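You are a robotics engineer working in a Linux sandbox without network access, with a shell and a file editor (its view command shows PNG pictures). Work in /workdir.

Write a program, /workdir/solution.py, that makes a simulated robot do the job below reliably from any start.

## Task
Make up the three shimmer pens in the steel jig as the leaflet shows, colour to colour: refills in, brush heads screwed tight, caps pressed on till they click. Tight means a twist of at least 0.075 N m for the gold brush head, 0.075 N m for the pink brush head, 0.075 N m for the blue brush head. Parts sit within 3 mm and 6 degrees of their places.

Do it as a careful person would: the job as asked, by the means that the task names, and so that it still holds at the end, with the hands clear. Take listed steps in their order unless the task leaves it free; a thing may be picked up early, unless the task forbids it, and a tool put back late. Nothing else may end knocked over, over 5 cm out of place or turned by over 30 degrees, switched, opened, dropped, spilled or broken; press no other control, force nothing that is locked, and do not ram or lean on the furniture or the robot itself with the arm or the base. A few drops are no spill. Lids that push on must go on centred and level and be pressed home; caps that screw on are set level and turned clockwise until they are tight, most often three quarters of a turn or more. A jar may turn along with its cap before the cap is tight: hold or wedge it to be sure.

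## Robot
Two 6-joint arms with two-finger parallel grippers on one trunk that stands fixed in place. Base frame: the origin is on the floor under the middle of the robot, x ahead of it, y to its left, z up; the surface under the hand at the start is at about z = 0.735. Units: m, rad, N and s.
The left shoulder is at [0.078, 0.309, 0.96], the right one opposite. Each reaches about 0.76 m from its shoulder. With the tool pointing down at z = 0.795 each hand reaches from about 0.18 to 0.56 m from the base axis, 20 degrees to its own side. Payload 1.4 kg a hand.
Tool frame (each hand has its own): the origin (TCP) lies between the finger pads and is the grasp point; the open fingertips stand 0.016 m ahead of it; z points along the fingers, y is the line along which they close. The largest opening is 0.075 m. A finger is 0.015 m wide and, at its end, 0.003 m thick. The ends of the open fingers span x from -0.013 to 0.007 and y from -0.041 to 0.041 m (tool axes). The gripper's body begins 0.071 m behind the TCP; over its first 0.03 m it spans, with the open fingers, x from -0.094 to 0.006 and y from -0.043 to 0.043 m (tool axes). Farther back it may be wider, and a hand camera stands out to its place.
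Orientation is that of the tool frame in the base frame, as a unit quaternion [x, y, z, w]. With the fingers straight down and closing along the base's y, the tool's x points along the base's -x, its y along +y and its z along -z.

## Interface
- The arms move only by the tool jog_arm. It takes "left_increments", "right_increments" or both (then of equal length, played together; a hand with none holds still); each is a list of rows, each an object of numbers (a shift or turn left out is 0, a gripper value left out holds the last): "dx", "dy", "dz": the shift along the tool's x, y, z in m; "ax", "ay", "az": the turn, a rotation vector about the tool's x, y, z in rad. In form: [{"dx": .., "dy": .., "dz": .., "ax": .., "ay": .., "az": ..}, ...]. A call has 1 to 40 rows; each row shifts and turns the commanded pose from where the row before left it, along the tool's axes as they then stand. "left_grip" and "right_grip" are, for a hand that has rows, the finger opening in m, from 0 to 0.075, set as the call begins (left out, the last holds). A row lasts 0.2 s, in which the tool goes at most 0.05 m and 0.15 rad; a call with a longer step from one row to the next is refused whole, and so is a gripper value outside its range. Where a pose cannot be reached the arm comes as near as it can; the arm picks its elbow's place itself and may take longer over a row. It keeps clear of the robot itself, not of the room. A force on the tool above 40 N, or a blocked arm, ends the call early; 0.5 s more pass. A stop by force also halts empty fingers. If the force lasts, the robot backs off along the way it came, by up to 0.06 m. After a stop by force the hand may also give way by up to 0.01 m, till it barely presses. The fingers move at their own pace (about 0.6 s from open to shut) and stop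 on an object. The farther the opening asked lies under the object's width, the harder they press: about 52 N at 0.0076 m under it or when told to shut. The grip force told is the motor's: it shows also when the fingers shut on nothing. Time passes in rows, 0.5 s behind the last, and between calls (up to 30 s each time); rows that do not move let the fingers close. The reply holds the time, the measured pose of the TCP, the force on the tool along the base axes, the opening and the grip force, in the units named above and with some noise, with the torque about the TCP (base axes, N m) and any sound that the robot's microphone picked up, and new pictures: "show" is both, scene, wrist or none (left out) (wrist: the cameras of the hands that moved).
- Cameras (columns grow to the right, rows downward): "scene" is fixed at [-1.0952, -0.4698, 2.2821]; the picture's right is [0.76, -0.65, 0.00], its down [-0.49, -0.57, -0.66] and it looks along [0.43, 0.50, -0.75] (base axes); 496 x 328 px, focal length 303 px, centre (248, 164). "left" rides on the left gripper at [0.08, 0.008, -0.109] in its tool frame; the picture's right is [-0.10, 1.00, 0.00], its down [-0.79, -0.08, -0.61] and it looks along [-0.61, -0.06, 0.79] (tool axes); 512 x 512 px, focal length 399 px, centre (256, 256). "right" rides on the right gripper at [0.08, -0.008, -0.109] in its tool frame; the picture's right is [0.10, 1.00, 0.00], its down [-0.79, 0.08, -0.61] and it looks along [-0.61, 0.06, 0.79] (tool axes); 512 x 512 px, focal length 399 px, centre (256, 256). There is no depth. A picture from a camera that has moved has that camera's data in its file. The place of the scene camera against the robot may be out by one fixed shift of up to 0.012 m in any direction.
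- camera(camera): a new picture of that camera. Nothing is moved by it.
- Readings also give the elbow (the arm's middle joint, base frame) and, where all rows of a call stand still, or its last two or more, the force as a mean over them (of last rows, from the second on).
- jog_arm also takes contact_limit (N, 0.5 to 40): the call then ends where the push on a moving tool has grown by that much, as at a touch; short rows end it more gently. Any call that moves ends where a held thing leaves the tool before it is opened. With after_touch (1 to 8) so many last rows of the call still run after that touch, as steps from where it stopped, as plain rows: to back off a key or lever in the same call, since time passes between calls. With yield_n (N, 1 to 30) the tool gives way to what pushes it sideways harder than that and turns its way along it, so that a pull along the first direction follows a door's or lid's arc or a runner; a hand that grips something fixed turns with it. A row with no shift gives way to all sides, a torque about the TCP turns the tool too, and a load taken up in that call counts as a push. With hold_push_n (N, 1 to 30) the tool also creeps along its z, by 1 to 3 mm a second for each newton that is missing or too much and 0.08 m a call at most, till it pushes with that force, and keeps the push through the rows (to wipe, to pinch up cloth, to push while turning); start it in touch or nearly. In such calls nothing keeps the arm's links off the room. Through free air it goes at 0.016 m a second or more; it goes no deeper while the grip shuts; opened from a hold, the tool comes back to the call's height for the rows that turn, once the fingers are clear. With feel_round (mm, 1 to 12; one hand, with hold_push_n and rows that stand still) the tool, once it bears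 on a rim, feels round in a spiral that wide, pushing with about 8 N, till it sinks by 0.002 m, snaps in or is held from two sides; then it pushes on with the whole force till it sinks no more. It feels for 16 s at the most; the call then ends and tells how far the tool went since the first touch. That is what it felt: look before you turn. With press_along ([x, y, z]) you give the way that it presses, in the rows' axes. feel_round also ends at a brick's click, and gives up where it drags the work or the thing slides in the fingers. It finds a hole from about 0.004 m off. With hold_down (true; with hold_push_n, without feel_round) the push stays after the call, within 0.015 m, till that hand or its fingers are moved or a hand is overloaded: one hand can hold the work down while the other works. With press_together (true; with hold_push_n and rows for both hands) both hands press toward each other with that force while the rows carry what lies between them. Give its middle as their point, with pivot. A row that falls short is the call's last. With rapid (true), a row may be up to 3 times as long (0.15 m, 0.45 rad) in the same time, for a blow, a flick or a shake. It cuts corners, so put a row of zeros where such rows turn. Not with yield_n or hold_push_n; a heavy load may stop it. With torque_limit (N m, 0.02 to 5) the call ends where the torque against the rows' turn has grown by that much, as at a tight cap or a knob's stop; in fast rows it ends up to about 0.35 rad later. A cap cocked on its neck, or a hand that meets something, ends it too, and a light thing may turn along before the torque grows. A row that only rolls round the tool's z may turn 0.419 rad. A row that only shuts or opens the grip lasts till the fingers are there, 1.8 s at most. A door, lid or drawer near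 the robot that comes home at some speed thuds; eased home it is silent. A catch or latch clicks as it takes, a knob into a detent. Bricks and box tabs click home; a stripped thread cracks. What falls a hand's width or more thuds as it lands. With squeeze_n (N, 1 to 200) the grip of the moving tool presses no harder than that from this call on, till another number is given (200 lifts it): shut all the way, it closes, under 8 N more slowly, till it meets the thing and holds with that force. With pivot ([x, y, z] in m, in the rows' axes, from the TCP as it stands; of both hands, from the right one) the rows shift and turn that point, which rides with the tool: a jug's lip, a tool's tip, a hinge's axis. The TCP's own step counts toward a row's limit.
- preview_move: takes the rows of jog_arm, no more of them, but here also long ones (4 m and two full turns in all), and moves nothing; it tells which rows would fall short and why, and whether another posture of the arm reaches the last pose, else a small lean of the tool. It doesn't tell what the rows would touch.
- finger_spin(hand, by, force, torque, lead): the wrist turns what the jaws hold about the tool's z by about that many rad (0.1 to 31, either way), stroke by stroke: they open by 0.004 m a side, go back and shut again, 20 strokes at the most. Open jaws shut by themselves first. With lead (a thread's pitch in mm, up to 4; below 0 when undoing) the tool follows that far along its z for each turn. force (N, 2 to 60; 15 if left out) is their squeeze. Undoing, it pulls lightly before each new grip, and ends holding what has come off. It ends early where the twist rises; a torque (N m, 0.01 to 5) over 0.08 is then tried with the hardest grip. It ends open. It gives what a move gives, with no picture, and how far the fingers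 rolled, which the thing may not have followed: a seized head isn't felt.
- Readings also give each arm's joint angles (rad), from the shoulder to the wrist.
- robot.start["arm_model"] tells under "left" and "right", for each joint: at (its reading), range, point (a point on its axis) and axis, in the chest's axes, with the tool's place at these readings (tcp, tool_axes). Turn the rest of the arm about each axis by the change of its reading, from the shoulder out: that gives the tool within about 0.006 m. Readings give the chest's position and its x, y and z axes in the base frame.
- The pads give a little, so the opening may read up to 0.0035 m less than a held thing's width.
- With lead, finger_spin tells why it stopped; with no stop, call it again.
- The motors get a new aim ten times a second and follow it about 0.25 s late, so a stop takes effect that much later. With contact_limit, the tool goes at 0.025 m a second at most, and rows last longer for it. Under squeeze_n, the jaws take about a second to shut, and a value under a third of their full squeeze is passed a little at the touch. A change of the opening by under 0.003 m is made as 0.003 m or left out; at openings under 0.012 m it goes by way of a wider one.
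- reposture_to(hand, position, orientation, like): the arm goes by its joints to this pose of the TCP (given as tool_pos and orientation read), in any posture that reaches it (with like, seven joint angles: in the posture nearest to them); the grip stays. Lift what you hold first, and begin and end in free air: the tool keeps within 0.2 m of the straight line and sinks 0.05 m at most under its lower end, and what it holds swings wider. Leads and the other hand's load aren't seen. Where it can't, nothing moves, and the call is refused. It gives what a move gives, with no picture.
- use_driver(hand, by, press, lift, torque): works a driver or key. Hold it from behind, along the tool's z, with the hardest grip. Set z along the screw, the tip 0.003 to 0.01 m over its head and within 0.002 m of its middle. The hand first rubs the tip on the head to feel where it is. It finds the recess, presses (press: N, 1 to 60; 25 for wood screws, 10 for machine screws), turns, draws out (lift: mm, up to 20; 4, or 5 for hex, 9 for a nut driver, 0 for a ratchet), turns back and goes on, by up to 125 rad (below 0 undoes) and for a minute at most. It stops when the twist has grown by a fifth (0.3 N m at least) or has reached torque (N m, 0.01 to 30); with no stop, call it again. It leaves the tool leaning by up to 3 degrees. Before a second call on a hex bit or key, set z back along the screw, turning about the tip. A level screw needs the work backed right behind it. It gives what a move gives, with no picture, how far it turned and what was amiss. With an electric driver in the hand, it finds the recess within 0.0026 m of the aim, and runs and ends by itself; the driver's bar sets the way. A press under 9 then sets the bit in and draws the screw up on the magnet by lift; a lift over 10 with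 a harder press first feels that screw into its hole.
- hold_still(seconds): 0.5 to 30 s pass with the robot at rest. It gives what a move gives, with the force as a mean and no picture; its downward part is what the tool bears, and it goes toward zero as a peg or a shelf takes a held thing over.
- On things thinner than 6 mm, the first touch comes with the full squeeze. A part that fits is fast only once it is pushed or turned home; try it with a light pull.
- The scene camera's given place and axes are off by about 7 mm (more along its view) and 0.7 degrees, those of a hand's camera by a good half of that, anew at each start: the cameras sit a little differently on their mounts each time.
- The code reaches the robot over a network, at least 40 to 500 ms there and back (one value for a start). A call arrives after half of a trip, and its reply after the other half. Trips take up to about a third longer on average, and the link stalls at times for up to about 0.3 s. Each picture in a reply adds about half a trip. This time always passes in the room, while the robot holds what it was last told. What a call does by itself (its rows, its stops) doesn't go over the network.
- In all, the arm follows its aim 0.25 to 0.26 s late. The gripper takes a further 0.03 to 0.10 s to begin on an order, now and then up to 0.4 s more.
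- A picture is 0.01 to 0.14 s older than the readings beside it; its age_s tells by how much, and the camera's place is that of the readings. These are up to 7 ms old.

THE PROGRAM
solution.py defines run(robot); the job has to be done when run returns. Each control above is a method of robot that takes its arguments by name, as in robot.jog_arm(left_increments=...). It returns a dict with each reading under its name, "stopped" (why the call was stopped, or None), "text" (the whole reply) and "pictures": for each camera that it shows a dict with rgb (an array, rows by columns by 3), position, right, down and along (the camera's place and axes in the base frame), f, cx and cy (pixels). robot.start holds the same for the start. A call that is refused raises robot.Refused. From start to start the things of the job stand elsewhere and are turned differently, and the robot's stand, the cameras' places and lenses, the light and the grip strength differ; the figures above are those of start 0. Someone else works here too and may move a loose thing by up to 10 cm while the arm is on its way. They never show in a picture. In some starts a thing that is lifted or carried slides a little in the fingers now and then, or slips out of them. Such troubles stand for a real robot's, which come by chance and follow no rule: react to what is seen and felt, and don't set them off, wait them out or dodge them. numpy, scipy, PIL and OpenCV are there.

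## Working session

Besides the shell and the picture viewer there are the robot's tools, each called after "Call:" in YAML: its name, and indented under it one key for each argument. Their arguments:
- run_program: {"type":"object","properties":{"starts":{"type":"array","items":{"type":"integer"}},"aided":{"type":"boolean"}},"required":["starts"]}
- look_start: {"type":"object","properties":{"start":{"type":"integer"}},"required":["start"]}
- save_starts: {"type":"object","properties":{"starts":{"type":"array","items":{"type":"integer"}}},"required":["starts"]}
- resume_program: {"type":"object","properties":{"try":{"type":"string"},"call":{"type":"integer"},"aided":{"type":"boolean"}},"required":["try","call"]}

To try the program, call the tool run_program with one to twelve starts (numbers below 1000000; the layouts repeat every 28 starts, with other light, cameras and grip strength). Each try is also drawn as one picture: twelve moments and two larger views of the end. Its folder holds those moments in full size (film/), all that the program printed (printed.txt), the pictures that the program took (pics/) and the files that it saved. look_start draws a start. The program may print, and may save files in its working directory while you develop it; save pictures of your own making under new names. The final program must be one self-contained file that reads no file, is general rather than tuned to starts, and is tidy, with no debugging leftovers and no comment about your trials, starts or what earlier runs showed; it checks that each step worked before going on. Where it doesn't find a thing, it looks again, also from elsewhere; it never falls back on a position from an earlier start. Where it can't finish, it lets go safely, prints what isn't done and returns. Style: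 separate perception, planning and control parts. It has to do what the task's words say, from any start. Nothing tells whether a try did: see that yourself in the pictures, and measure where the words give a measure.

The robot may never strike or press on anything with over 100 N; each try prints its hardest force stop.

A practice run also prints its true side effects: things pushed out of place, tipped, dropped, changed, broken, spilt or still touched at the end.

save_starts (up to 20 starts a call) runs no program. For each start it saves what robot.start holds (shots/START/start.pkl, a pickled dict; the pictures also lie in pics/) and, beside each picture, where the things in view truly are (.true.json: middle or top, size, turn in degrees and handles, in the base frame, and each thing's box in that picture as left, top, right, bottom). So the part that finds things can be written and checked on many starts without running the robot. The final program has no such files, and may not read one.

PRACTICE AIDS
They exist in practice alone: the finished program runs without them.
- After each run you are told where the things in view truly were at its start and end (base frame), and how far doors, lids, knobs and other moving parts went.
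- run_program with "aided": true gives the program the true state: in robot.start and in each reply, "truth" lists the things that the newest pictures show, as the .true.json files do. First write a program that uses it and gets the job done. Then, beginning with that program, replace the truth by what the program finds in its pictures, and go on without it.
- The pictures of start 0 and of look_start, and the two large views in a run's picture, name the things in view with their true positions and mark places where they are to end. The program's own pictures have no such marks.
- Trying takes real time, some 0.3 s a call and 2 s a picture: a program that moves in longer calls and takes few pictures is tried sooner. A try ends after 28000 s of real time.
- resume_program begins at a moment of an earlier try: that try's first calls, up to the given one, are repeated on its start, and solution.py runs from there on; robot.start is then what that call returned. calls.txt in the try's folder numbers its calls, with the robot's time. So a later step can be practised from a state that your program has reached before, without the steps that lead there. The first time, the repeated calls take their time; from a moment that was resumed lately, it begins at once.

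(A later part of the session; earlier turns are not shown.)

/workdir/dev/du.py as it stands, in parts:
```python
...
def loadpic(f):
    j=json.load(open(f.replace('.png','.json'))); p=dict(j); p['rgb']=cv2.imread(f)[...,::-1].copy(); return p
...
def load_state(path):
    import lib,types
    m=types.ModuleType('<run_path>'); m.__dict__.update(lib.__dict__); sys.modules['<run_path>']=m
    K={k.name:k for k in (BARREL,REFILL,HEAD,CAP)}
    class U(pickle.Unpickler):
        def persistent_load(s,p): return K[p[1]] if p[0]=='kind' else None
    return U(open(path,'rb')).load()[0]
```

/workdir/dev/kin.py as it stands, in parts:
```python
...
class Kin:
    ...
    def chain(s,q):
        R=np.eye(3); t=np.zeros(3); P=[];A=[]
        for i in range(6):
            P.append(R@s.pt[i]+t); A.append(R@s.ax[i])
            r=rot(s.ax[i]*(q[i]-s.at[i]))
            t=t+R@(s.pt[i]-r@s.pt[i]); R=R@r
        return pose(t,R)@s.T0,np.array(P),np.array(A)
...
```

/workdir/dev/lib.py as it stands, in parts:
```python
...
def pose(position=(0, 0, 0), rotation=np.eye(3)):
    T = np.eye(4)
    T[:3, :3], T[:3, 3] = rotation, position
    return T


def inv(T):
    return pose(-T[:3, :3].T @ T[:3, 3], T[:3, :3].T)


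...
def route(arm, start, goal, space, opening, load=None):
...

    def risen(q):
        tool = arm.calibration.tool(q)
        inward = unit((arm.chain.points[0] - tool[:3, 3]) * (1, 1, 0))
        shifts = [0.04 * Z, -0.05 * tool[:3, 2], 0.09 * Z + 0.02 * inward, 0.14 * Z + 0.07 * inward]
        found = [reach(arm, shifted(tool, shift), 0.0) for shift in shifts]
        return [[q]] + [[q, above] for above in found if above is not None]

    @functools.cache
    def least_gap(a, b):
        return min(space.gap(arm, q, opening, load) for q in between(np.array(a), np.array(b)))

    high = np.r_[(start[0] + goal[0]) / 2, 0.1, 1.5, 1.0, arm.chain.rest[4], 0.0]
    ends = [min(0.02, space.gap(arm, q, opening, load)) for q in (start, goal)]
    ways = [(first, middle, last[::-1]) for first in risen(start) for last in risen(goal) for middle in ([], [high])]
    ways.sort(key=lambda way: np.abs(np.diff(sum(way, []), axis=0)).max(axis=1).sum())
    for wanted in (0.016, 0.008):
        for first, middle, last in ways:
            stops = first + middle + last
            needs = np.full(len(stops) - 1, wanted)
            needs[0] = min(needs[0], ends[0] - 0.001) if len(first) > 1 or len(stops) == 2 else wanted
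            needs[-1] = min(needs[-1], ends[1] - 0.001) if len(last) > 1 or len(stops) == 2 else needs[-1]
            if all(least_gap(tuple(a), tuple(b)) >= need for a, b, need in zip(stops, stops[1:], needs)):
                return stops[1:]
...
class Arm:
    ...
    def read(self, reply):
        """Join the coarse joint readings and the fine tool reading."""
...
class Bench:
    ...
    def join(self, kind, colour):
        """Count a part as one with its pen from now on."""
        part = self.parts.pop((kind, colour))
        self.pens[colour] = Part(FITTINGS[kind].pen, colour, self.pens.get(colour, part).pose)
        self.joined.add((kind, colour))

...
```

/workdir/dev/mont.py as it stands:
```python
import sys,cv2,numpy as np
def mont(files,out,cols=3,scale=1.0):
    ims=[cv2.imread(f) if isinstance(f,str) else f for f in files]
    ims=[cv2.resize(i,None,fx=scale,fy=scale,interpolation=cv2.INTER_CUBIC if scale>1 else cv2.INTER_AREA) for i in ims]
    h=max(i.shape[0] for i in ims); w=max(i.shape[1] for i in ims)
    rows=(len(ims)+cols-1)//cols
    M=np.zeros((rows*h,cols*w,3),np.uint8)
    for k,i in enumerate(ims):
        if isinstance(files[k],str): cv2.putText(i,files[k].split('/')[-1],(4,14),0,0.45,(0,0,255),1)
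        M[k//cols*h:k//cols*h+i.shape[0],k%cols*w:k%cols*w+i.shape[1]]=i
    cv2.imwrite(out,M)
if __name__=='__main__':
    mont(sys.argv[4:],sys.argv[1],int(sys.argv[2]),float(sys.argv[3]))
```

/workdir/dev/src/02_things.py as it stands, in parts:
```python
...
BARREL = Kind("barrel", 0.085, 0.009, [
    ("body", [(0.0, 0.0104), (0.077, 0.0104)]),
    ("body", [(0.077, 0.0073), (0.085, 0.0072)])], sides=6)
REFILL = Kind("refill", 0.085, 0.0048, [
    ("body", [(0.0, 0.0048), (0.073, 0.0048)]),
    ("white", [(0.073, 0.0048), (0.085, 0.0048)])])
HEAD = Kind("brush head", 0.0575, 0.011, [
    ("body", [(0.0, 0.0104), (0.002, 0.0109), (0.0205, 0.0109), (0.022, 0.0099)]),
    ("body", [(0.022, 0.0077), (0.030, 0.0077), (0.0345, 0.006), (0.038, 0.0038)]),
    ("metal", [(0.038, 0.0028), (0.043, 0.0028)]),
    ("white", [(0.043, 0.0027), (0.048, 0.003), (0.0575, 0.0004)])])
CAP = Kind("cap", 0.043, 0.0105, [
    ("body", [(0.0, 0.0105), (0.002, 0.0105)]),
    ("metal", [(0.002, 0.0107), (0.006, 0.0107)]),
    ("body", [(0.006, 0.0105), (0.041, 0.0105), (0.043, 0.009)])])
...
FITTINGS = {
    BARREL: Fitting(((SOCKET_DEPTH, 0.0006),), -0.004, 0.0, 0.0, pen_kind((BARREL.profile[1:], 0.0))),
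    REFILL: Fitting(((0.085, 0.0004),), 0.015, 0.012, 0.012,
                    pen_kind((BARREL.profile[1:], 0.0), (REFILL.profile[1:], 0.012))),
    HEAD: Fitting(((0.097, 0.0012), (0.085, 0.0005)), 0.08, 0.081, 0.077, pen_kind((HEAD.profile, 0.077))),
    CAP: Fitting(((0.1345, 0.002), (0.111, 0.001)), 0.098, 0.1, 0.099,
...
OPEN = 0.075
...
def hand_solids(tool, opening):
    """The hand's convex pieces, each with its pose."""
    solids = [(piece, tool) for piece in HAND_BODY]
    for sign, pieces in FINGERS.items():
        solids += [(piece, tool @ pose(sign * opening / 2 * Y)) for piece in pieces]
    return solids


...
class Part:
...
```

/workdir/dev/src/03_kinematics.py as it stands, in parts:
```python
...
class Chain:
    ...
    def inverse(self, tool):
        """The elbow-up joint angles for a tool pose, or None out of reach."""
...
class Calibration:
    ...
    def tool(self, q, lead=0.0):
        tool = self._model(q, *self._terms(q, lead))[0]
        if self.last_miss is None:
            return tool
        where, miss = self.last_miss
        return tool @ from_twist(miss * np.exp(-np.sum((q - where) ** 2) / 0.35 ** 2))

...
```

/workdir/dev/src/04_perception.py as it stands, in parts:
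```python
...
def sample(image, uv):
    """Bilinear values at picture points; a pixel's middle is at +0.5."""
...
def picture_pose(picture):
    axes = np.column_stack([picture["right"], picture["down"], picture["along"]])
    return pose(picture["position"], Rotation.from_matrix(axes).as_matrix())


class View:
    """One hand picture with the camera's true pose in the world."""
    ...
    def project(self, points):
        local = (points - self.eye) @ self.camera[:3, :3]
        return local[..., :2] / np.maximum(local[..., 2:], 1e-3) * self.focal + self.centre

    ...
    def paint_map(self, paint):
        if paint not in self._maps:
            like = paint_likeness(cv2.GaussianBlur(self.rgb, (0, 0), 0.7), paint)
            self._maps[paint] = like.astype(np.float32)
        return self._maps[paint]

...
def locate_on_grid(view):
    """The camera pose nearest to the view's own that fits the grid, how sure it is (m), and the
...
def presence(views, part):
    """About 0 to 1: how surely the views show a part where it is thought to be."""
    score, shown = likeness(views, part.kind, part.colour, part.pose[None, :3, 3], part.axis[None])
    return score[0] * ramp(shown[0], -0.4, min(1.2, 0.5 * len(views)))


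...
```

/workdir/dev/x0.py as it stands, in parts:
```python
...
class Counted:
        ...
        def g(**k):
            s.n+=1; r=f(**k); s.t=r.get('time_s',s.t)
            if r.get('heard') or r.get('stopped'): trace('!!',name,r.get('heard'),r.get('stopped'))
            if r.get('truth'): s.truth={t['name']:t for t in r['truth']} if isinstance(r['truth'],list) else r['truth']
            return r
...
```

View /tmp/m.png

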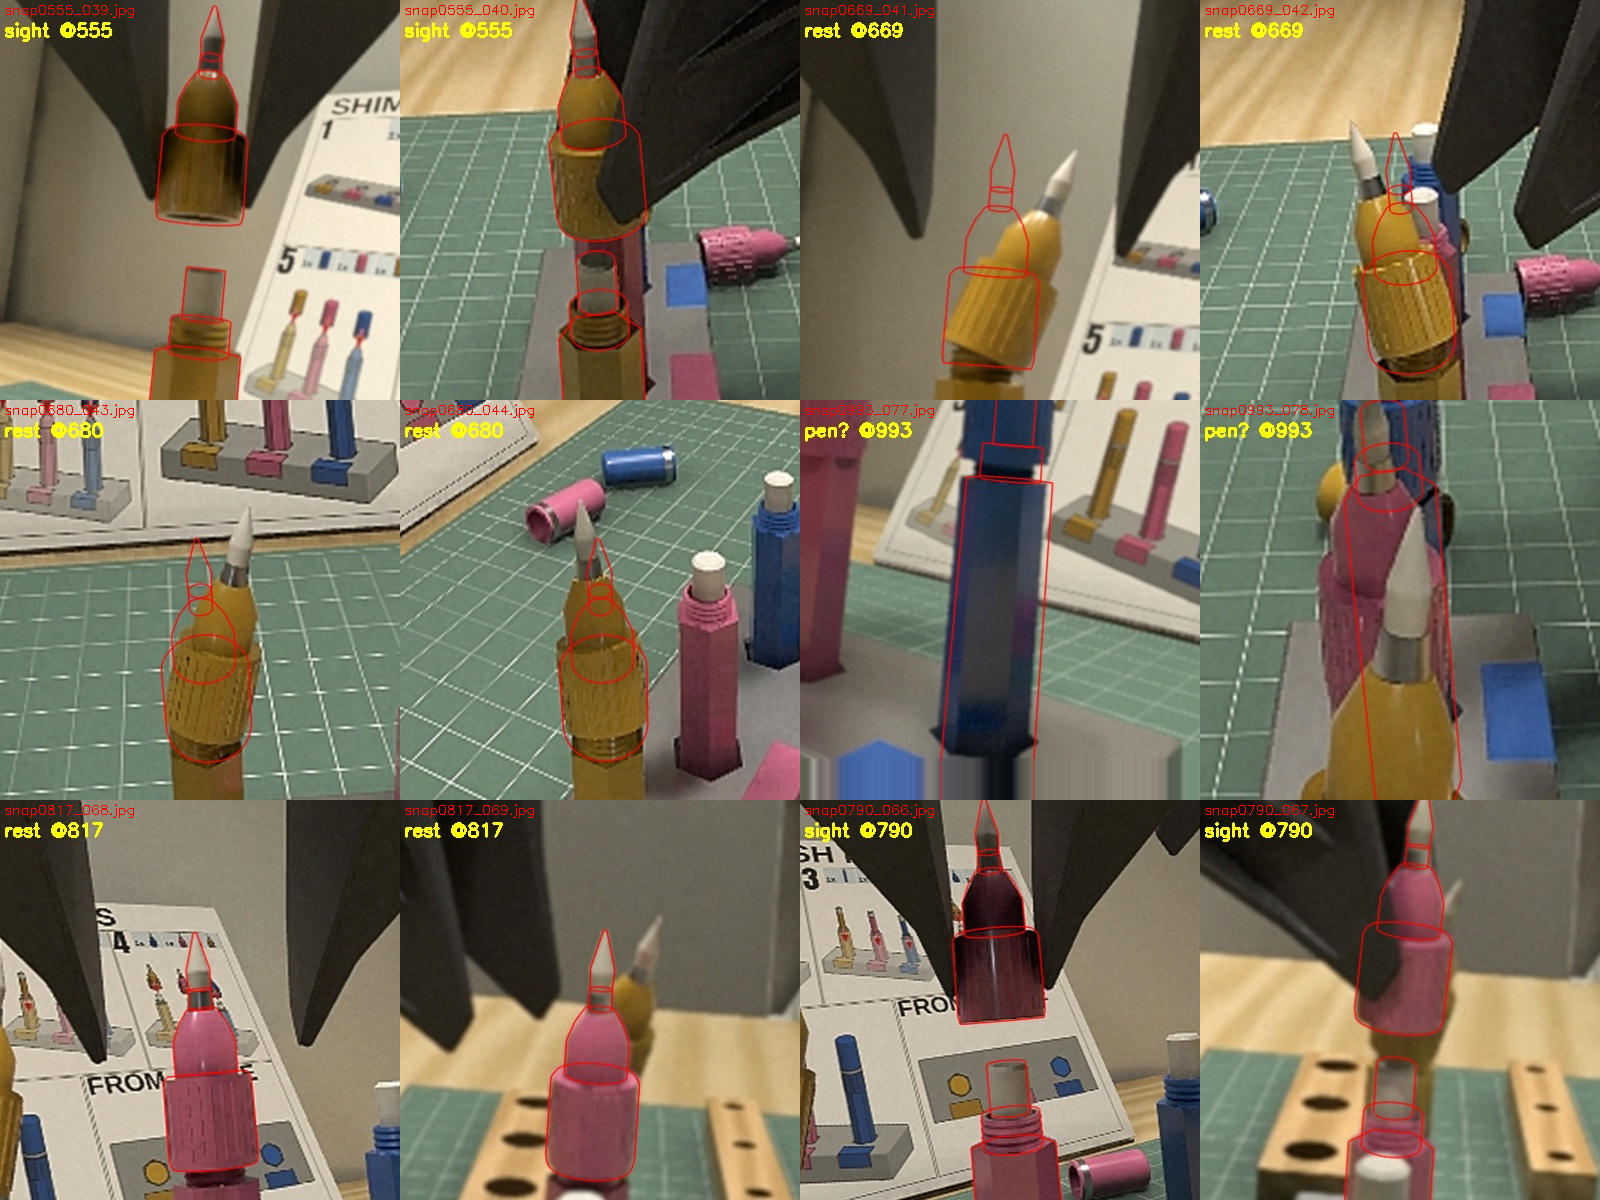

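```bash
cd /workdir && sed -n '1,10p;66,80p;96,146p;176,256p' runs/030_start1/trace.txt | cut -c1-200; ls runs/030_start1 | grep snap | tr '\n' ' ' | cut -c1-1500
```

```text
   7   10 mount left 0.9791304347826087
  53   65 mount right 1.0
  69   82 jig [-0.02  0.    0.  ] [-19.89   0.08   0.09]
  92  111 options gold [[(0.63, [455.0, 190.0])], [(0.62, [556.0, 135.0])]]
  92  111 options pink [[(0.79, [455.0, 135.0])], [(0.65, [555.0, 245.0])]]
  92  111 options blue [[(0.59, [455.0, 245.0])], []]
  92  111 options blue [[]]
  92  111 options gold [[(0.8, [523.0, -293.0]), (0.55, [559.0, -286.0]), (0.46, [538.0, -270.0])], [(0.78, [563.0, -300.0]), (0.56, [563.0, -294.0]), (0.52, [526.0, -287.0])]]
  92  111 options pink [[(0.67, [304.0, -154.0]), (0.49, [465.0, -22.0])], [(0.72, [583.0, -448.0]), (0.56, [597.0, -450.0])]]
  92  111 options blue [[(0.87, [396.0, -274.0]), (0.57, [599.0, -273.0]), (0.52, [414.0, -264.0]), (0.47, [418.0, -262.0])], [(0.79, [613.0, -271.0]), (0.63, [403.0, -272.0]), (0.56, [614.0, -271.0])
 268  374 CHECKPOINT rrel_gold wall 201 cpu 48
 307  423 options blue [[]]
 346  472 options blue [[]]
 385  522 options blue [[]]
 424  572 options blue [[(0.41, [556.0, 190.0])]]
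 432  584 options blue [[]]
 432  584 TROUBLE refill blue the blue refill is not where it seemed to be
 440  595 options blue [[]]
 448  606 options blue [[]]
 484  649 options blue [[]]
 523  698 options blue [[]]
 562  748 options blue [[]]
 601  799 options blue [[]]
 601  799 TROUBLE refill blue the blue refill is not to be seen
 637  844 options blue [[]]
1066 1391 direct pink refill left [555.34 244.79 782.95] [-0.  0.  1.] cost 0.53 lean 30
1070 1402  pre True support 0.62 presence 0.84 [0.75 0.19 0.19 2.07 0.34 0.  ]
1076 1410  settled [ 0.08  0.48 -0.25 25.   -9.55  3.75]
1077 1412  width 0.0088
1087 1428   sight pen ['0.70'] part 0.81 184 [-0.98  0.44  2.02 -1.48  6.77  0.1 ]
1094 1436   sight pen ['0.69'] part 0.84 190 [ 0.1   0.35  0.48  6.88 -1.68 -0.  ]
1094 1436    gap [-1.4  -0.31  0.    0.   -0.   -0.  ] height 3.1
1097 1438   sight pen ['0.69'] part 0.81 184 [-0.04 -0.03 -0.17 -0.21  0.9  -0.  ]
1097 1438    gap [-0.57  0.35  0.    0.   -0.   -0.54] height 2.9
1100 1440   sight pen ['0.70'] part 0.84 192 [ 0.02 -0.05 -0.14 -1.3  -0.96  0.01]
1100 1440    gap [-0.61  0.4   0.    0.   -0.   -0.43] height 2.7
1103 1442   sight pen ['0.71'] part 0.80 183 [ 0.05  0.02  0.01  0.15 -1.13  0.01]
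1103 1442    gap [-0.7   0.43  0.    0.   -0.   -0.43] height 2.7
1106 1444   sight pen ['0.70'] part 0.80 182 [-0.05  0.13  0.32  3.5   2.56 -0.04]
1106 1444    gap [ 0.07  0.06  0.    0.   -0.   -1.69] height 2.8
1110 1447   sight pen ['0.74'] part 0.82 150 [ 0.06 -0.21  2.73 -4.78 -0.71  0.12]
1110 1447    dipped [-0.96  0.31 -6.35]
1112 1457   lowered, short by 6.8
1114 1460   lowered, short by 5.5
1116 1463   lowered, short by 4.5
1121 1467  rest ['0.73'] 0.29 14 [-0.09 -0.15 -0.14] [-0.01  0.01  1.  ]
1121 1467 TROUBLE refill pink the pink refill does not sit in its place
1133 1484  rest ['0.72'] 0.46 22 [-0.04 -0.01 -0.63] [0.01 0.   1.  ]
1133 1484 CHECKPOINT fill_pink wall 702 cpu 161
1133 1484 direct gold refill left [555.53 134.6  783.21] [-0.01  0.01  1.  ] cost 0.46 lean 24
1140 1496  pre True support 0.51 presence 0.80 [ 0.49 -0.15 -0.13 -0.13 -1.42  0.02]
1146 1504  settled [ 0.42 -0.02  0.1   8.36  0.16  4.01]
1147 1506  width 0.0088
1157 1521   sight pen ['0.64'] part 0.58 139 [-1.31  1.12  0.46 15.39 20.49 -0.03]
1168 1536   sight pen ['0.42', ('0.87', array([-1.36, -1.22, -1.48]))] part 0.65 137 [-0.53  0.06  0.35 -4.56  3.59  0.05]
1168 1536    gap [ 2.    0.36  4.66  0.   -3.8  -0.  ] height -3.2
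1176 1543   sight pen ['0.56'] part 0.56 132 [ 0.44 -0.32  0.48  0.91 -1.49  0.01]
1176 1543    gap [ 3.45 -2.65  0.94  0.    0.    0.42] height 0.6
1182 1548   sight pen ['0.34', ('0.76', array([-1.46, -0.93, -1.16]))] part 0.57 138 [-0.61  0.57  1.17 -0.59  0.11 -0.01]
1182 1548    gap [-0.74 -1.12  0.    0.    0.    0.  ] height 3.1
1185 1550   sight pen ['0.33', ('0.78', array([-1.44, -0.58, -1.17]))] part 0.56 134 [-0.12  0.16 -0.3   2.36 -0.71  0.04]
1185 1550    gap [-0.08 -0.47  0.    0.    0.    0.  ] height 2.8
1188 1552   sight pen ['0.61'] part 0.64 153 [ 0.72 -0.25 -0.2   4.12 -2.87  0.09]
1188 1552    gap [-0.91 -1.28  0.    0.    0.    0.  ] height 2.5
1191 1554   sight pen ['0.33', ('0.76', array([-1.89,  0.28, -1.53]))] part 0.51 127 [-1.61  0.82  2.17 -8.11  5.71 -0.19]
1191 1554    gap [ 0.5   0.11 -0.7   5.26  0.    0.  ] height 4.7
1194 1556   sight pen ['0.33', ('0.82', array([-2.23,  0.11, -1.11]))] part 0.54 135 [-0.07  0.16  0.94  0.15 -1.31  0.03]
1194 1556    gap [ 0.62  0.37 -1.7   3.89  0.    0.  ] height 5.7
1197 1558   sight pen ['0.36', ('0.78', array([-1.11,  1.23,  0.06]))] part 0.54 129 [ 0.35 -0.13 -1.08  3.7  -1.39  0.07]
1197 1558    gap [ 0.07 -0.36 -0.59  0.    0.    0.96] height 4.6
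1201 1561   sight pen ['0.38', ('0.82', array([-1.5 , -1.38, -1.22]))] part 0.57 124 [  0.37  -1.47   1.7  -14.5   12.1   -0.01]
1201 1561    dipped [-1.24 -1.07 -3.1 ]
1203 1571   lowered, short by 5.3
1205 1574   lowered, short by 4.4
1210 1578  rest ['0.36', ('0.75', array([-1.96, -0.83, -1.22]))] 0.31 16 [-0.03  0.23  0.4 ] [-0.01  0.01  1.  ]
1210 1578 CHECKPOINT fill_gold wall 759 cpu 170
1991 2578 options gold [[(0.77, [521.0, -292.0]), (0.61, [559.0, -287.0]), (0.52, [563.0, -308.0]), (0.43, [533.0, -268.0])], [(0.8, [561.0, -300.0]), (0.56, [558.0, -294.0]), (0.51, [526.0, -286.0]),
1991 2578 TROUBLE brush head gold no hand can take the gold brush head where it is
1999 2591 options gold [[(0.75, [521.0, -292.0]), (0.51, [564.0, -311.0]), (0.5, [563.0, -282.0]), (0.43, [534.0, -268.0])], [(0.81, [561.0, -300.0]), (0.5, [526.0, -286.0]), (0.47, [559.0, -295.0]), 
1999 2591 TROUBLE brush head gold no hand can take the gold brush head where it is
2007 2604 options gold [[(0.76, [521.0, -292.0]), (0.54, [563.0, -308.0]), (0.51, [563.0, -282.0]), (0.45, [534.0, -268.0])], [(0.81, [561.0, -300.0]), (0.57, [558.0, -295.0]), (0.47, [526.0, -286.0])
2007 2604 TROUBLE brush head gold no hand can take the gold brush head where it is
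2015 2617 options gold [[(0.77, [521.0, -292.0]), (0.57, [563.0, -308.0]), (0.5, [563.0, -282.0]), (0.45, [534.0, -269.0])], [(0.81, [561.0, -300.0]), (0.56, [558.0, -295.0]), (0.5, [526.0, -286.0]), 
2015 2617 TROUBLE brush head gold no hand can take the gold brush head where it is
2023 2631 options gold [[(0.76, [521.0, -292.0]), (0.55, [563.0, -308.0]), (0.53, [562.0, -283.0]), (0.46, [534.0, -269.0])], [(0.8, [561.0, -300.0]), (0.51, [559.0, -294.0]), (0.49, [526.0, -286.0]),
2023 2631 TROUBLE brush head gold no hand can take the gold brush head where it is
2023 2631 CHECKPOINT head_gold wall 1227 cpu 284
2031 2645 options pink [[(0.63, [304.0, -151.0]), (0.63, [303.0, -153.0]), (0.43, [287.0, -139.0])], [(0.56, [300.0, -147.0]), (0.56, [290.0, -141.0])]]
2031 2645 relay pink brush head right [ 303.99 -151.24  740.47] [ 0.72 -0.54 -0.44] cost 0.17 open 0.040 [ 410.75 -193.25  752.5 ]
2035 2654  pre True support 0.46 presence 0.57 [  0.4    1.2   -0.    -0.06   0.01 -86.63]
2038 2659  settled [ 0.36 -0.44 -1.32  1.96 -6.21 -7.8 ]
2039 2662  width 0.0206
2063 2697 options pink [[(0.81, [419.0, -190.0]), (0.42, [396.0, -201.0])], [(0.62, [411.0, -193.0]), (0.48, [399.0, -197.0])]]
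2063 2697 relay pink brush head right [ 418.66 -190.34  749.44] [ 0.92  0.29 -0.27] cost 0.03 open 0.040 [ 410.75 -193.25  752.5 ]
2067 2704  pre True support 0.89 presence 0.86 [ 0.03 -0.13  0.01  0.01 -0.05  3.82]
2074 2714  settled [ 0.42 -0.12 -0.11 25.6   1.82 -1.63]
2075 2716  width 0.021
2094 2743 options pink [[(0.8, [416.0, -193.0]), (0.43, [396.0, -205.0])], [(0.58, [408.0, -195.0]), (0.49, [396.0, -199.0])]]
2094 2743 relay pink brush head right [ 415.72 -192.78  749.37] [ 0.91  0.31 -0.28] cost 0.03 open 0.040 [ 410.75 -193.25  752.5 ]
2098 2752  pre True support 0.91 presence 0.87 [-0.02 -0.09  0.   -0.03  0.09  3.37]
2103 2760  settled [ 0.13 -0.4  -0.04 10.66  0.2  -3.86]
2104 2762  width 0.0206
2128 2795 options pink [[(0.82, [414.0, -191.0]), (0.43, [392.0, -200.0])], [(0.59, [407.0, -193.0]), (0.49, [394.0, -197.0])]]
2128 2795 relay pink brush head right [ 414.27 -190.5   749.28] [ 0.92  0.28 -0.27] cost 0.03 open 0.040 [ 410.75 -193.25  752.5 ]
2132 2803  pre True support 0.88 presence 0.87 [ 0.03 -0.11  0.01 -0.04  0.14  3.91]
2137 2811  settled [-0.14 -0.24  0.02 21.78  0.9  -1.94]
2138 2813  width 0.0206
2151 2832 TROUBLE brush head pink the pink brush head will not lie so that it can be taken
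2159 2841 options pink [[(0.82, [414.0, -193.0]), (0.44, [393.0, -203.0])], [(0.58, [406.0, -196.0]), (0.48, [393.0, -199.0])]]
2159 2841 relay pink brush head right [ 413.64 -193.05  749.33] [ 0.92  0.28 -0.28] cost 0.03 open 0.040 [ 410.75 -193.25  752.5 ]
2163 2849  pre True support 0.90 presence 0.82 [-0.04 -0.07  0.   -0.03  0.04  2.95]
2171 2859  settled [ 0.14  0.    0.04 11.62  4.17 -1.5 ]
2172 2862  width 0.0206
2192 2889 options pink [[(0.87, [412.0, -194.0]), (0.45, [392.0, -206.0]), (0.42, [388.0, -198.0])], [(0.6, [404.0, -197.0]), (0.52, [396.0, -199.0])]]
2192 2889 direct pink brush head right [ 411.71 -194.45  751.93] [ 0.96  0.29 -0.  ] cost 0.91 lean 78
2196 2895  pre True support 0.83 presence 0.96 [-0.   -0.14 -0.02  0.01 -0.02  3.17]
2200 2900  settled [ 0.31 -0.08  0.27 10.31  3.05 -9.99]
2201 2903  width 0.0206
2211 2923   sight pen ['0.64', ('0.60', array([0.5 , 0.79, 0.35]))] part 0.60 135 [  0.97   0.97   1.51   5.95 -17.31   0.04]
2218 2932   sight pen ['0.59', ('0.68', array([ 1.83, -0.13,  0.19]))] part 0.57 126 [ 1.25 -0.88 -0.12 -4.1   9.74 -0.08]
2218 2932    gap [-0.16  2.25 -0.13  0.   -0.    0.  ] height 4.1
2221 2935   sight pen ['0.56', ('0.71', array([ 1.23, -0.76, -0.75]))] part 0.51 111 [ 0.17 -0.21 -0.69  5.34 -8.14  0.04]
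2221 2935    gap [-0.26  0.9   0.    0.    0.    0.  ] height 3.3
2225 2938   sight pen ['0.62', ('0.82', array([1.15, 0.13, 0.03]))] part 0.54 118 [-0.4   0.73  0.65 -1.14  2.17 -0.01]
2225 2938    dipped [-1.18 -2.25 -6.1 ]
2233 2947   sight pen ['0.68', ('0.82', array([0.39, 1.62, 0.22]))] part 0.56 118 [ -1.51   0.83  -0.55 -10.18   7.01   0.05]
2233 2947    gap [ 1.82 -1.47  0.    0.   -0.   -0.  ] height 2.2
2236 2949   sight pen ['0.69', ('0.84', array([0.25, 1.68, 0.16]))] part 0.56 119 [ 0.01  0.32  0.04  5.64 -1.66 -0.03]
2236 2949    gap [ 1.32 -0.32  0.    0.   -0.    0.  ] height 2.3
2239 2951   sight pen ['0.72', ('0.83', array([0.45, 1.56, 0.36]))] part 0.57 120 [ 0.21 -0.07  0.19  1.2  -0.85 -0.  ]
2239 2951    gap [ 0.71  0.46  0.    0.   -0.    0.  ] height 2.5
2242 2953   sight pen ['0.74', ('0.82', array([-0.29, -0.69,  0.06]))] part 0.54 112 [ 0.63 -1.62  0.16 -0.62 -2.21  0.02]
2242 2953    gap [ 0.6   0.36  0.    0.   -0.    0.  ] height 2.5
2245 2955   sight pen ['0.64', ('0.79', array([0.89, 1.4 , 0.81]))] part 0.59 127 [-0.65  1.15 -0.21  1.23 -1.25  0.01]
2245 2955    gap [ 0.04 -0.1  -0.16  0.    0.    0.  ] height 4.2
2251 2961   sight pen ['0.72', ('0.89', array([ 0.18,  1.19, -0.47]))] part 0.57 119 [ 0.02  0.23 -0.33  0.41  1.96 -0.01]
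2251 2961    dipped [-0.12  0.04 -1.16]
2251 2961    MISSED
2263 2974   sight pen ['0.72', ('0.83', array([0.66, 0.21, 0.68]))] part 0.52 112 [ 0.72 -0.86  0.81  0.11 -0.34  0.  ]
2263 2974    gap [-0.41  1.25 -0.55  0.    0.    0.  ] height 4.5
2266 2977   sight pen ['0.71', ('0.82', array([1.47, 0.07, 0.71]))] part 0.57 124 [ 0.22 -0.4  -0.21  0.96  0.7  -0.  ]
2266 2977    gap [ 0.26 -0.04 -0.43  0.    0.   -0.  ] height 4.4
2272 2983   sight pen ['0.58', ('0.89', array([ 0.41,  1.74, -0.43]))] part 0.54 112 [-1.13  1.68 -0.52  6.12 -4.29  0.01]
2272 2983    dipped [-0.88  0.39 -4.19]
2274 2986   lowered, short by -0.1
2279 2991  rest ['0.79', ('0.96', array([ 1.  ,  0.35, -0.05]))] 0.69 174 [-0.28  0.14  0.01] [0. 0. 1.]
2279 2991  work right lean 22 sweep 120
2286 3010  on pen True ['0.97'] 0.55 height 80.2
2303 3055   stroke idle 0.08 twist 0.01 turned 120
2317 3086   stroke idle 0.08 twist 0.03 turned 240
2334 3122   stroke idle 0.08 twist 0.02 turned 360
2344 3147   stroke idle 0.08 twist 0.04 turned 480
2357 3177   stroke idle 0.08 twist 0.04 turned 600
2371 3208   stroke idle 0.08 twist 0.05 turned 720
2387 3241   stroke idle 0.08 twist 0.23 turned 840
2403 3275   stroke idle 0.08 twist 0.23 turned 960
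2406 3278  on pen True ['0.95'] 0.52 height 76.3
snap0096_001.jpg snap0111_002.jpg snap0111_003.jpg snap0174_004.jpg snap0174_005.jpg snap0181_006.jpg snap0197_007.jpg snap0197_008.jpg snap0221_009.jpg snap0221_010.jpg snap0228_011.jpg snap0244_012.jpg snap0244_013.jpg snap0268_014.jpg snap0268_015.jpg snap0432_016.jpg snap0432_017.jpg snap0440_018.jpg snap0440_019.jpg snap0448_020.jpg snap0448_021.jpg snap1070_022.jpg snap1087_023.jpg snap1087_024.jpg snap1121_025.jpg snap1121_026.jpg snap1133_027.jpg snap1133_028.jpg snap1140_029.jpg snap1157_030.jpg snap1157_031.jpg snap1210_032.jpg snap1210_033.jpg snap1842_034.jpg snap1842_035.jpg snap1850_036.jpg snap1850_037.jpg snap1858_038.jpg snap1858_039.jpg snap1980_040.jpg snap1980_041.jpg snap1991_042.jpg snap1991_043.jpg snap1999_044.jpg snap1999_045.jpg snap2007_046.jpg snap2007_047.jpg snap2015_048.jpg snap2015_049.jpg snap2023_050.jpg snap2023_051.jpg snap2031_052.jpg snap2031_053.jpg snap2035_054.jpg snap2063_055.jpg snap2063_056.jpg snap2067_057.jpg snap2094_058.jpg snap2094_059.jpg snap2098_060.jpg snap2128_061.jpg snap2128_062.jpg snap2132_063.jpg snap2159_064.jpg snap2159_065.jpg snap2163_066.jpg snap2192_067.jpg snap2192_068.jpg snap2196_069.jpg snap2211_070.jpg snap2211_071.jpg snap2279_072.jpg snap2279_073.jpg snap2286_074.jpg snap2406_075.jpg snap2414_076.jpg snap2414_077.jpg snap2422_078.jpg snap2422_079.jpg snap2430_080.jpg snap2430_081.jpg snap2438_082.jpg snap2438_083.jpg snap2446_084.jpg snap2446_085.jpg snap2454_086.jpg snap2454_087.jpg snap2458_088.jpg snap
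```

```bash
cd /workdir && R=runs/030_start1; python3 dev/mont.py /tmp/m.png 4 1 $R/snap0432_016.jpg $R/snap0432_017.jpg $R/snap1157_030.jpg $R/snap1157_031.jpg $R/snap1991_042.jpg $R/snap1991_043.jpg $R/snap2211_070.jpg $R/snap2211_071.jpg $R/snap2031_052.jpg $R/snap2031_053.jpg $R/snap2063_055.jpg $R/snap2063_056.jpg
```

```text
(no output)
```

View /tmp/m.png

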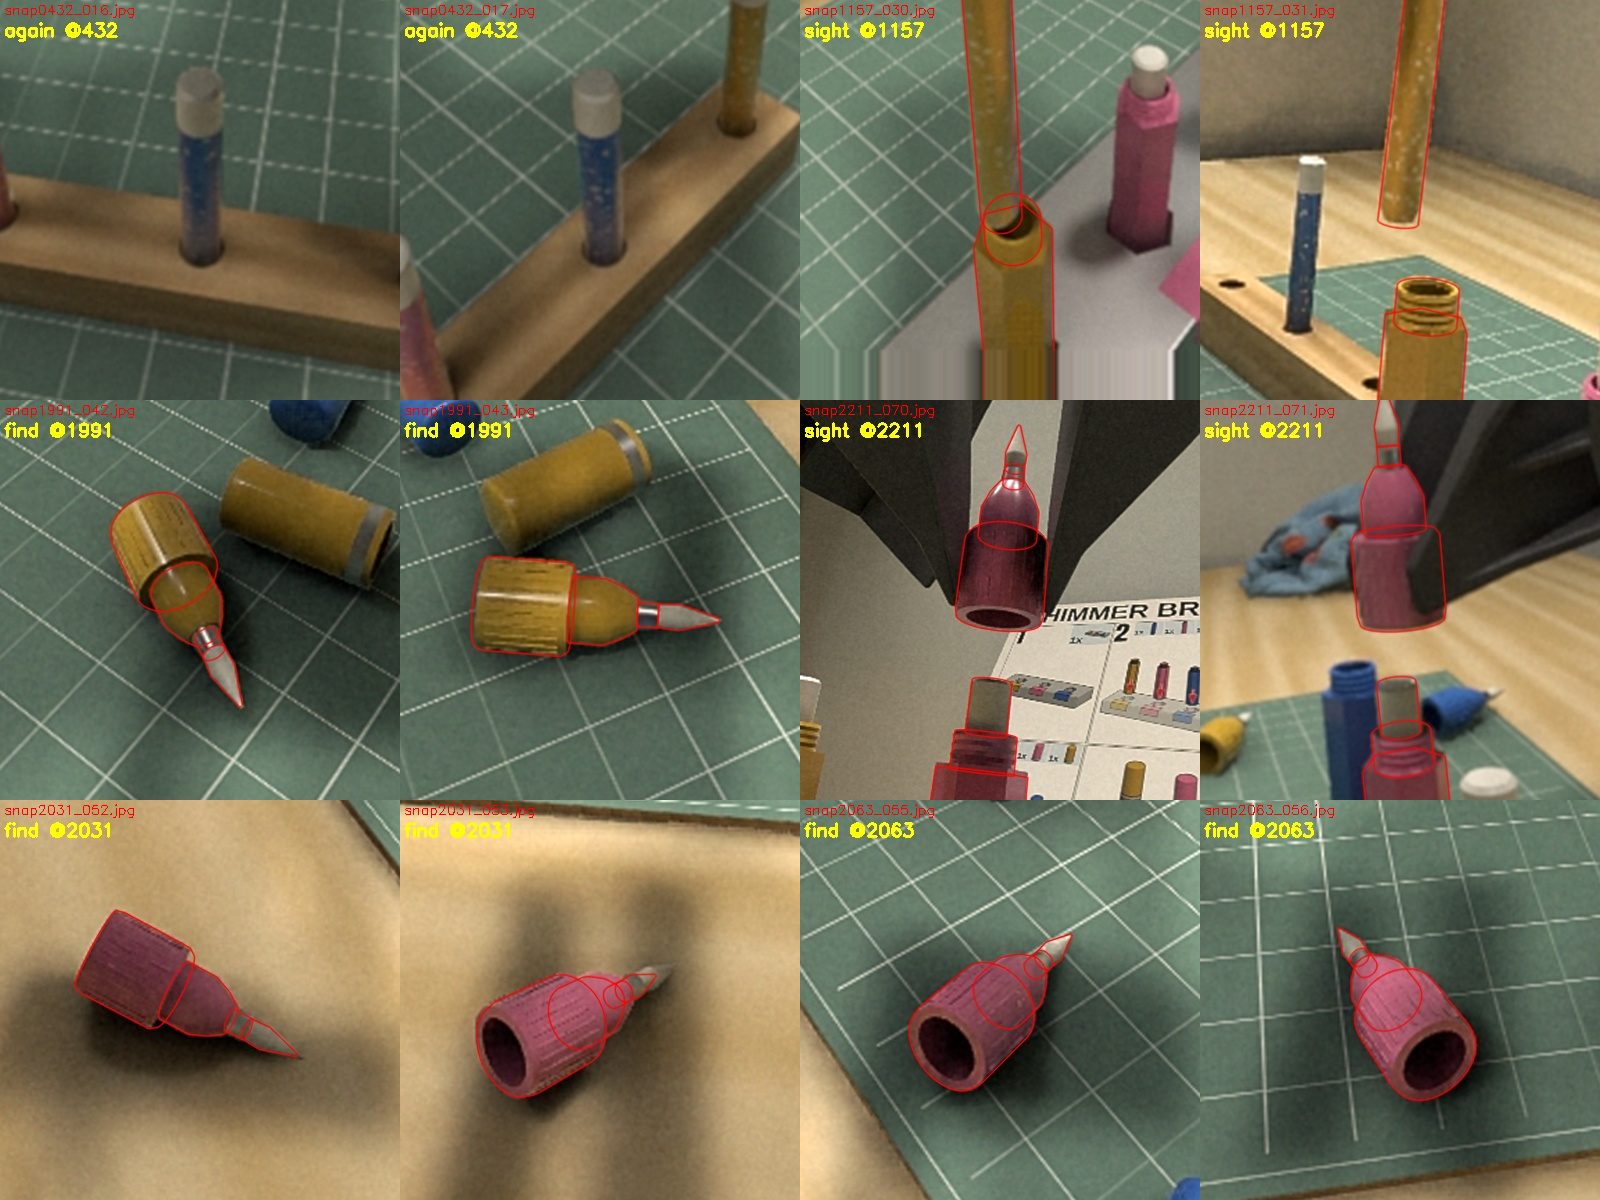

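```bash
cd /workdir && ls runs/030_start1/pics | sed -n '1,12p;200,210p'; ls runs/030_start1/pics | wc -l; sed -n '425,436p' runs/030_start1/calls.txt | cut -c1-200; cat runs/030_start1/pics/$(ls runs/030_start1/pics | sed -n 201p); ls dev; ls shots | tr '\n' ' '; du -sh runs; df -h . | tail -1
```

```text
000_left.json
000_left.png
000_right.json
000_right.png
000_scene.json
000_scene.png
006_left.json
006_left.png
008_left.json
008_left.png
012_left.json
012_left.png
1285_right.png
1289_right.json
1289_right.png
1293_right.json
1293_right.png
1297_right.json
1297_right.png
1301_right.json
1301_right.png
1305_right.json
1305_right.png
1134
425 577.4 s jog_arm
426 578.3 s jog_arm
427 579.2 s reposture_to
428 579.4 s camera
429 582.5 s jog_arm
430 583.5 s jog_arm
431 584.4 s reposture_to
432 584.6 s camera
433 587.9 s jog_arm
434 588.8 s jog_arm
435 589.7 s reposture_to
436 589.9 s camera
{"position": [0.3431, -0.279, 1.0071], "right": [-0.2023, 0.9793, -0.0096], "down": [0.6578, 0.1432, 0.7395], "along": [0.7256, 0.1433, -0.6732], "f": 399.1, "cx": 256.0, "cy": 256.0, "age_s": 0.051}__pycache__
build.sh
clean.py
du.py
e1.py
e10.py
e11.py
e12.py
e2.py
e3.py
e4.py
e5.py
e6.py
e7.py
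e8.py
e9.py
grid.py
kin.py
lib.py
lib0.py
mont.py
off.pkl
ortho.py
plot.py
src
t1.py
t10.py
t11.py
t12.py
t13.py
t14.py
t15.py
t16.py
t17.py
t18.py
t19.py
t2.py
t20.py
t21.py
t22.py
t23.py
t24.py
t25.py
t26.py
t27.py
t3.py
t4.py
t5.py
t6.py
t7.py
t8.py
t9.py
x0.py
x1.py
x1h.py
x2.py
x3.py
x3h.py
x4h.py
x5h.py
0 1 10 11 12 13 14 15 16 17 18 19 2 20 21 22 23 24 25 26 27 3 4 5 6 7 8 9 1.4G	runs
/dev/vda        252G  3.1G   79G   4% /
```

```bash
cd /workdir && cat dev/t23.py | head -50; cat shots/1/*.true.json 2>/dev/null | head -c 1500; ls shots/1 shots/1/pics; cat runs/030_start1/printed.txt | cut -c1-400
```

```text
from du import *
import lib,time
rows=[]
for s in STARTS:
    V,tr=true_survey(s); y0=tr['steel pen jig']['centre'][1]
    mat=find_mat(V['left']+V['right']); out=[]; t=time.time(); ims=[]
    jig=[(JIG_BLOCK,pose((0.505,y0,0.771)))]; known=[]
    for kinds,vs in (((BARREL,REFILL),V['left'][2:]),((HEAD,CAP),V['right'])):
        for c in COLOURS:
            found=find_parts(vs,kinds,c,mat,known,jig); known+=found
            for kind,opt in zip(kinds,lib.DEBUG):
                p=[p for p in found if p.kind is kind]
                if not p: out.append('NONE'); continue
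                p=p[0]; T=true_part(tr,kind,c); e=np.linalg.norm(p.middle-T.middle)*1e3
                q=[q for q,o in opt if o is p][0]; second=max([q for q,o in opt if o is not p])
                out.append('%s%2.0f/%2.0f %.1f'%('!' if e>2.5 else '',q*100,second*100,e))
                if kind in (HEAD,CAP):
                    v=min([v for v in vs if sample(v.open_map(),v.project(np.array([p.at(0),p.at(kind.length)]))).min()>0.5] or vs,key=lambda v:np.linalg.norm(v.eye-p.middle))
                    im=draw(v,p.solids(),col=(0,0,255),scale=1.5); ims.append(cv2.getRectSubPix(im,(156,130),tuple(v.project(p.middle)*1.5)))
    rows.append(np.hstack(ims+[ims[0]*0]*(6-len(ims))))
    print(s,'%.0fs'%(time.time()-t),' | '.join(out))
cv2.imwrite('/tmp/m.png',np.vstack([np.hstack(rows[k:k+2]) for k in range(0,10,2)]))
shots/1:
pics
start.pkl

shots/1/pics:
000_left.json
000_left.png
000_left.true.json
000_right.json
000_right.png
000_right.true.json
000_scene.json
000_scene.png
000_scene.true.json
Not done: the gold brush head (no hand can take the gold brush head where it is).
Not done: the gold cap (not reached).
Not done: the blue refill (the blue refill is not where it seemed to be).
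Not done: the blue brush head (not reached).
Not done: the blue cap (not reached).
```

```bash
cd /workdir && python3 - <<'P'
s=open('dev/du.py').read()
s=s.replace("K={k.name:k for k in (BARREL,REFILL,HEAD,CAP)}","K={k.name:k for k in (BARREL,REFILL,HEAD,CAP)}; K.update({'pen'+k.name:f.pen for k,f in FITTINGS.items()})")
s+='''
def load_view(run,call,job,opening=OPEN):
    """rebuild a view from a saved picture with a checkpoint's calibration"""
    f=glob.glob(f'{run}/pics/{call:03d}_*.png')[0]; side=f.split('_')[-1][:-4]
    arm=job.rig.left if side=='left' else job.rig.right
    p=loadpic(f); nominal=inv(arm.chain.rest_tool)@picture_pose(loadpic(f'{run}/pics/000_{side}.png'))
    q=arm.chain.inverse(picture_pose(p)@inv(nominal)); tool=arm.calibration.tool(q)
    v=View(p,tool@arm.mount); v.rgb/=np.median(arm.tints,axis=0); g=locate_on_grid(v)
    if g and g[1]<0.001: v.camera=g[0]; v.on_grid=True
    v.hands=hand_solids(v.camera@inv(arm.mount),opening); v.side=side
    return v
'''
open('dev/du.py','w').write(s)
P
cat > dev/t30.py <<'P'
from du import *
run='/workdir/runs/030_start1'; job=load_state(run+'/state_survey.pkl')
ims=[]
for call in (428,432,29,33,37):
    v=load_view(run,call,job); p=Part(REFILL,'blue',pose((0.5555,0.190,0.741)))
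    print(call,v.on_grid,presence([v],p))
    for c,y in (('blue',0.190),('pink',0.245),('gold',0.135)):
        hs=np.arange(0.03,0.086,0.005); P=np.array([(0.5555,y,0.741+h) for h in hs]); uv=v.project(P)
        rgb=sample(cv2.GaussianBlur(v.rgb,(0,0),0.7),uv)
        print(c,' '.join('%3d,%3d,%3d'%tuple(x) for x in rgb[::2]),'|',sample(v.paint_map(c),uv), sample(v.paint_map('white'),uv)[-2:])
P
cd dev && python3 t30.py
```

```text
428 True 0.0
blue  43, 41, 32  45, 41, 35  43, 39, 32  47, 44, 38  42, 40, 33  40, 38, 31 | [0. 0. 0. 0. 0. 0. 0. 0. 0. 0. 0. 0.] [0. 0.]
pink 128, 64, 57 116, 68, 65  53, 43, 30  50, 41, 28  49, 41, 27  51, 42, 29 | [1.  1.  1.  0.3 0.  0.  0.  0.  0.  0.  0.  0. ] [0. 0.]
gold 119, 89, 34 107, 89, 34 105, 88, 35 110, 88, 33 128,111, 71 152,144,120 | [1.   1.   1.   1.   1.   1.   1.   1.   0.04 0.   0.   0.  ] [0.37 1.  ]Traceback (most recent call last):
  File "/workdir/dev/t30.py", line 5, in <module>
    v=load_view(run,call,job); p=Part(REFILL,'blue',pose((0.5555,0.190,0.741)))
  File "/workdir/dev/du.py", line 46, in load_view
    f=glob.glob(f'{run}/pics/{call:03d}_*.png')[0]; side=f.split('_')[-1][:-4]
      ~~~~~~~~~~~~~~~~~~~~~~~~~~~~~~~~~~~~~~~~~^^^
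IndexError: list index out of range
```

```bash
cd /workdir && ls runs/030_start1/pics | grep -E '^(4[2-4][0-9]|0[0-4][0-9])_.*png' | tr '\n' ' '; grep camera runs/030_start1/calls.txt | sed -n '1,14p' | tr '\n' ';'; grep -c camera runs/030_start1/calls.txt; ls runs/030_start1/pics | grep png | sort -n | tail -3;  grep camera runs/030_start1/calls.txt | tail -2
```

```text
000_left.png 000_right.png 000_scene.png 006_left.png 008_left.png 012_left.png 017_left.png 022_left.png 027_left.png 032_left.png 037_left.png 042_left.png 046_left.png 420_right.png 424_right.png 428_right.png 435_left.png 440_left.png 444_left.png 448_left.png 5 8.6 s camera;7 10.3 s camera;11 13.6 s camera;15 17.3 s camera;19 21.9 s camera;23 26.5 s camera;27 32.3 s camera;31 38.0 s camera;35 42.9 s camera;39 47.0 s camera;43 51.5 s camera;51 63.4 s camera;53 65.3 s camera;57 68.7 s camera;564
2620_left.png
2627_right.png
2645_right.png
2548 3498.9 s camera
2566 3523.2 s camera
```

```bash
cd /workdir && python3 - <<'P'
s=open('dev/du.py').read()
s=s.replace("""    f=glob.glob(f'{run}/pics/{call:03d}_*.png')[0]; side""","""    f=picfile(run,call); side""")
s+='''
@functools.cache
def _picmap(run):
    calls=[int(l.split()[0]) for l in open(run+'/calls.txt') if l.split()[-1]=='camera']
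    files=sorted((f for f in glob.glob(run+'/pics/*.png') if not f.split('/')[-1].startswith('000_')),key=lambda f:int(f.split('/')[-1].split('_')[0]))
    return dict(zip(calls[len(calls)-len(files):],files))
def picfile(run,call): return _picmap(run)[call]
'''
open('dev/du.py','w').write(s)
P
cd dev && sed -i 's/(428,432,29,33,37)/(428,432,27,31,35,39)/' t30.py && python3 t30.py
```

```text
428 True 0.3488976465801694
blue  60, 57, 58  34, 45, 56  32, 48, 61  29, 45, 61  95, 90, 71  96, 92, 81 | [0.   0.18 1.   1.   1.   1.   1.   0.99 0.   0.   0.   0.  ] [0.94 0.93]
pink  91, 48, 40  82, 45, 44  79, 46, 48  83, 56, 52  96, 89, 70 139,134,120 | [0.93 1.   1.   1.   1.   1.   1.   1.   0.   0.   0.   0.  ] [0.97 1.  ]
gold  90, 67, 30  81, 68, 32  79, 68, 30  83, 73, 37 106, 99, 79 126,118,103 | [0.65 0.88 1.   0.93 1.   1.   0.99 0.98 0.   0.   0.   0.  ] [0.71 0.82]
432 True 0.5279399446702422
blue  63, 60, 64  49, 54, 64  43, 54, 71  32, 46, 66 122,114, 97 129,123,109 | [0.   0.3  0.72 0.72 1.   1.   1.   1.   0.   0.   0.   0.  ] [0.94 1.  ]
pink 115, 68, 56 105, 60, 57 101, 61, 62 103, 67, 67 131,123,103 158,153,140 | [0.81 0.99 1.   1.   1.   1.   1.   0.02 0.   0.   0.   0.  ] [1. 1.]
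gold  86, 61, 26  87, 64, 21  89, 69, 30  86, 65, 23 100, 92, 73 119,112, 94 | [0.69 1.   1.   0.95 0.99 1.   1.   1.   0.   0.   0.   0.  ] [0.44 0.81]
27 True 0.5047779548692402
blue  43, 45, 49  34, 44, 53  28, 41, 53  44, 56, 64  90, 86, 69 118,113, 98 | [0.09 0.73 1.   1.   1.   1.   0.98 1.   0.   0.   0.   0.  ] [0.83 1.  ]
pink 115, 59, 49 103, 56, 53  98, 58, 57  88, 54, 55 117,106, 89 158,151,133 | [0.97 1.   1.   1.   1.   1.   1.   1.   0.   0.   0.   0.  ] [0.88 1.  ]
gold  88, 63, 24  79, 61, 25  72, 57, 21  73, 60, 23  94, 89, 73 134,129,116 | [1. 1. 1. 1. 1. 1. 1. 1. 0. 0. 0. 0.] [1. 1.]
31 True 0.288749157112798
blue  78, 74, 74  57, 70, 82  43, 64, 82  52, 70, 90 147,140,119 138,132,108 | [0.  0.5 1.  1.  1.  1.  1.  1.  0.  0.  0.  0. ] [0.36 0.81]
pink 181,144, 96 200,157,100 203,162,106 217,177,122 200,160,105 182,142, 88 | [0. 0. 0. 0. 0. 0. 0. 0. 0. 0. 0. 0.] [0. 0.]
gold  57, 50, 41  54, 50, 43  53, 50, 43  56, 53, 47  55, 52, 45  56, 52, 47 | [0. 0. 0. 0. 0. 0. 0. 0. 0. 0. 0. 0.] [0.07 0.1 ]
35 True 0.6688743682315027
blue  47, 49, 56  46, 55, 64  35, 49, 64  33, 50, 69 119,115,102 172,163,145 | [0.27 0.65 0.98 1.   1.   1.   1.   1.   0.   0.   0.   0.  ] [0.88 1.  ]
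pink  99, 51, 47  97, 56, 58  93, 54, 56  98, 53, 58 133,119,100 173,164,148 | [1. 1. 1. 1. 1. 1. 1. 1. 0. 0. 0. 0.] [0.95 1.  ]
gold 116, 84, 33 110, 84, 34 100, 82, 36 101, 83, 33 145,136,113 192,184,167 | [1.   1.   1.   0.99 1.   1.   1.   1.   0.   0.   0.   0.  ] [1. 1.]
39 True 0.3653764761326622
blue  56, 57, 61  48, 59, 71  52, 64, 76  37, 53, 74 124,120,112 167,159,143 | [0.   0.5  1.   1.   0.98 1.   1.   1.   0.   0.   0.   0.  ] [0.94 1.  ]
pink 111, 60, 55 112, 66, 64 107, 66, 66 107, 62, 67 137,122,107 175,170,152 | [1.   1.   1.   1.   1.   1.   1.   1.   0.03 0.   0.   0.  ] [1. 1.]
gold  39, 34, 24  37, 33, 23  37, 32, 22  37, 31, 21  36, 31, 21  35, 30, 21 | [0. 0. 0. 0. 0. 0. 0. 0. 0. 0. 0. 0.] [0. 0.]
```

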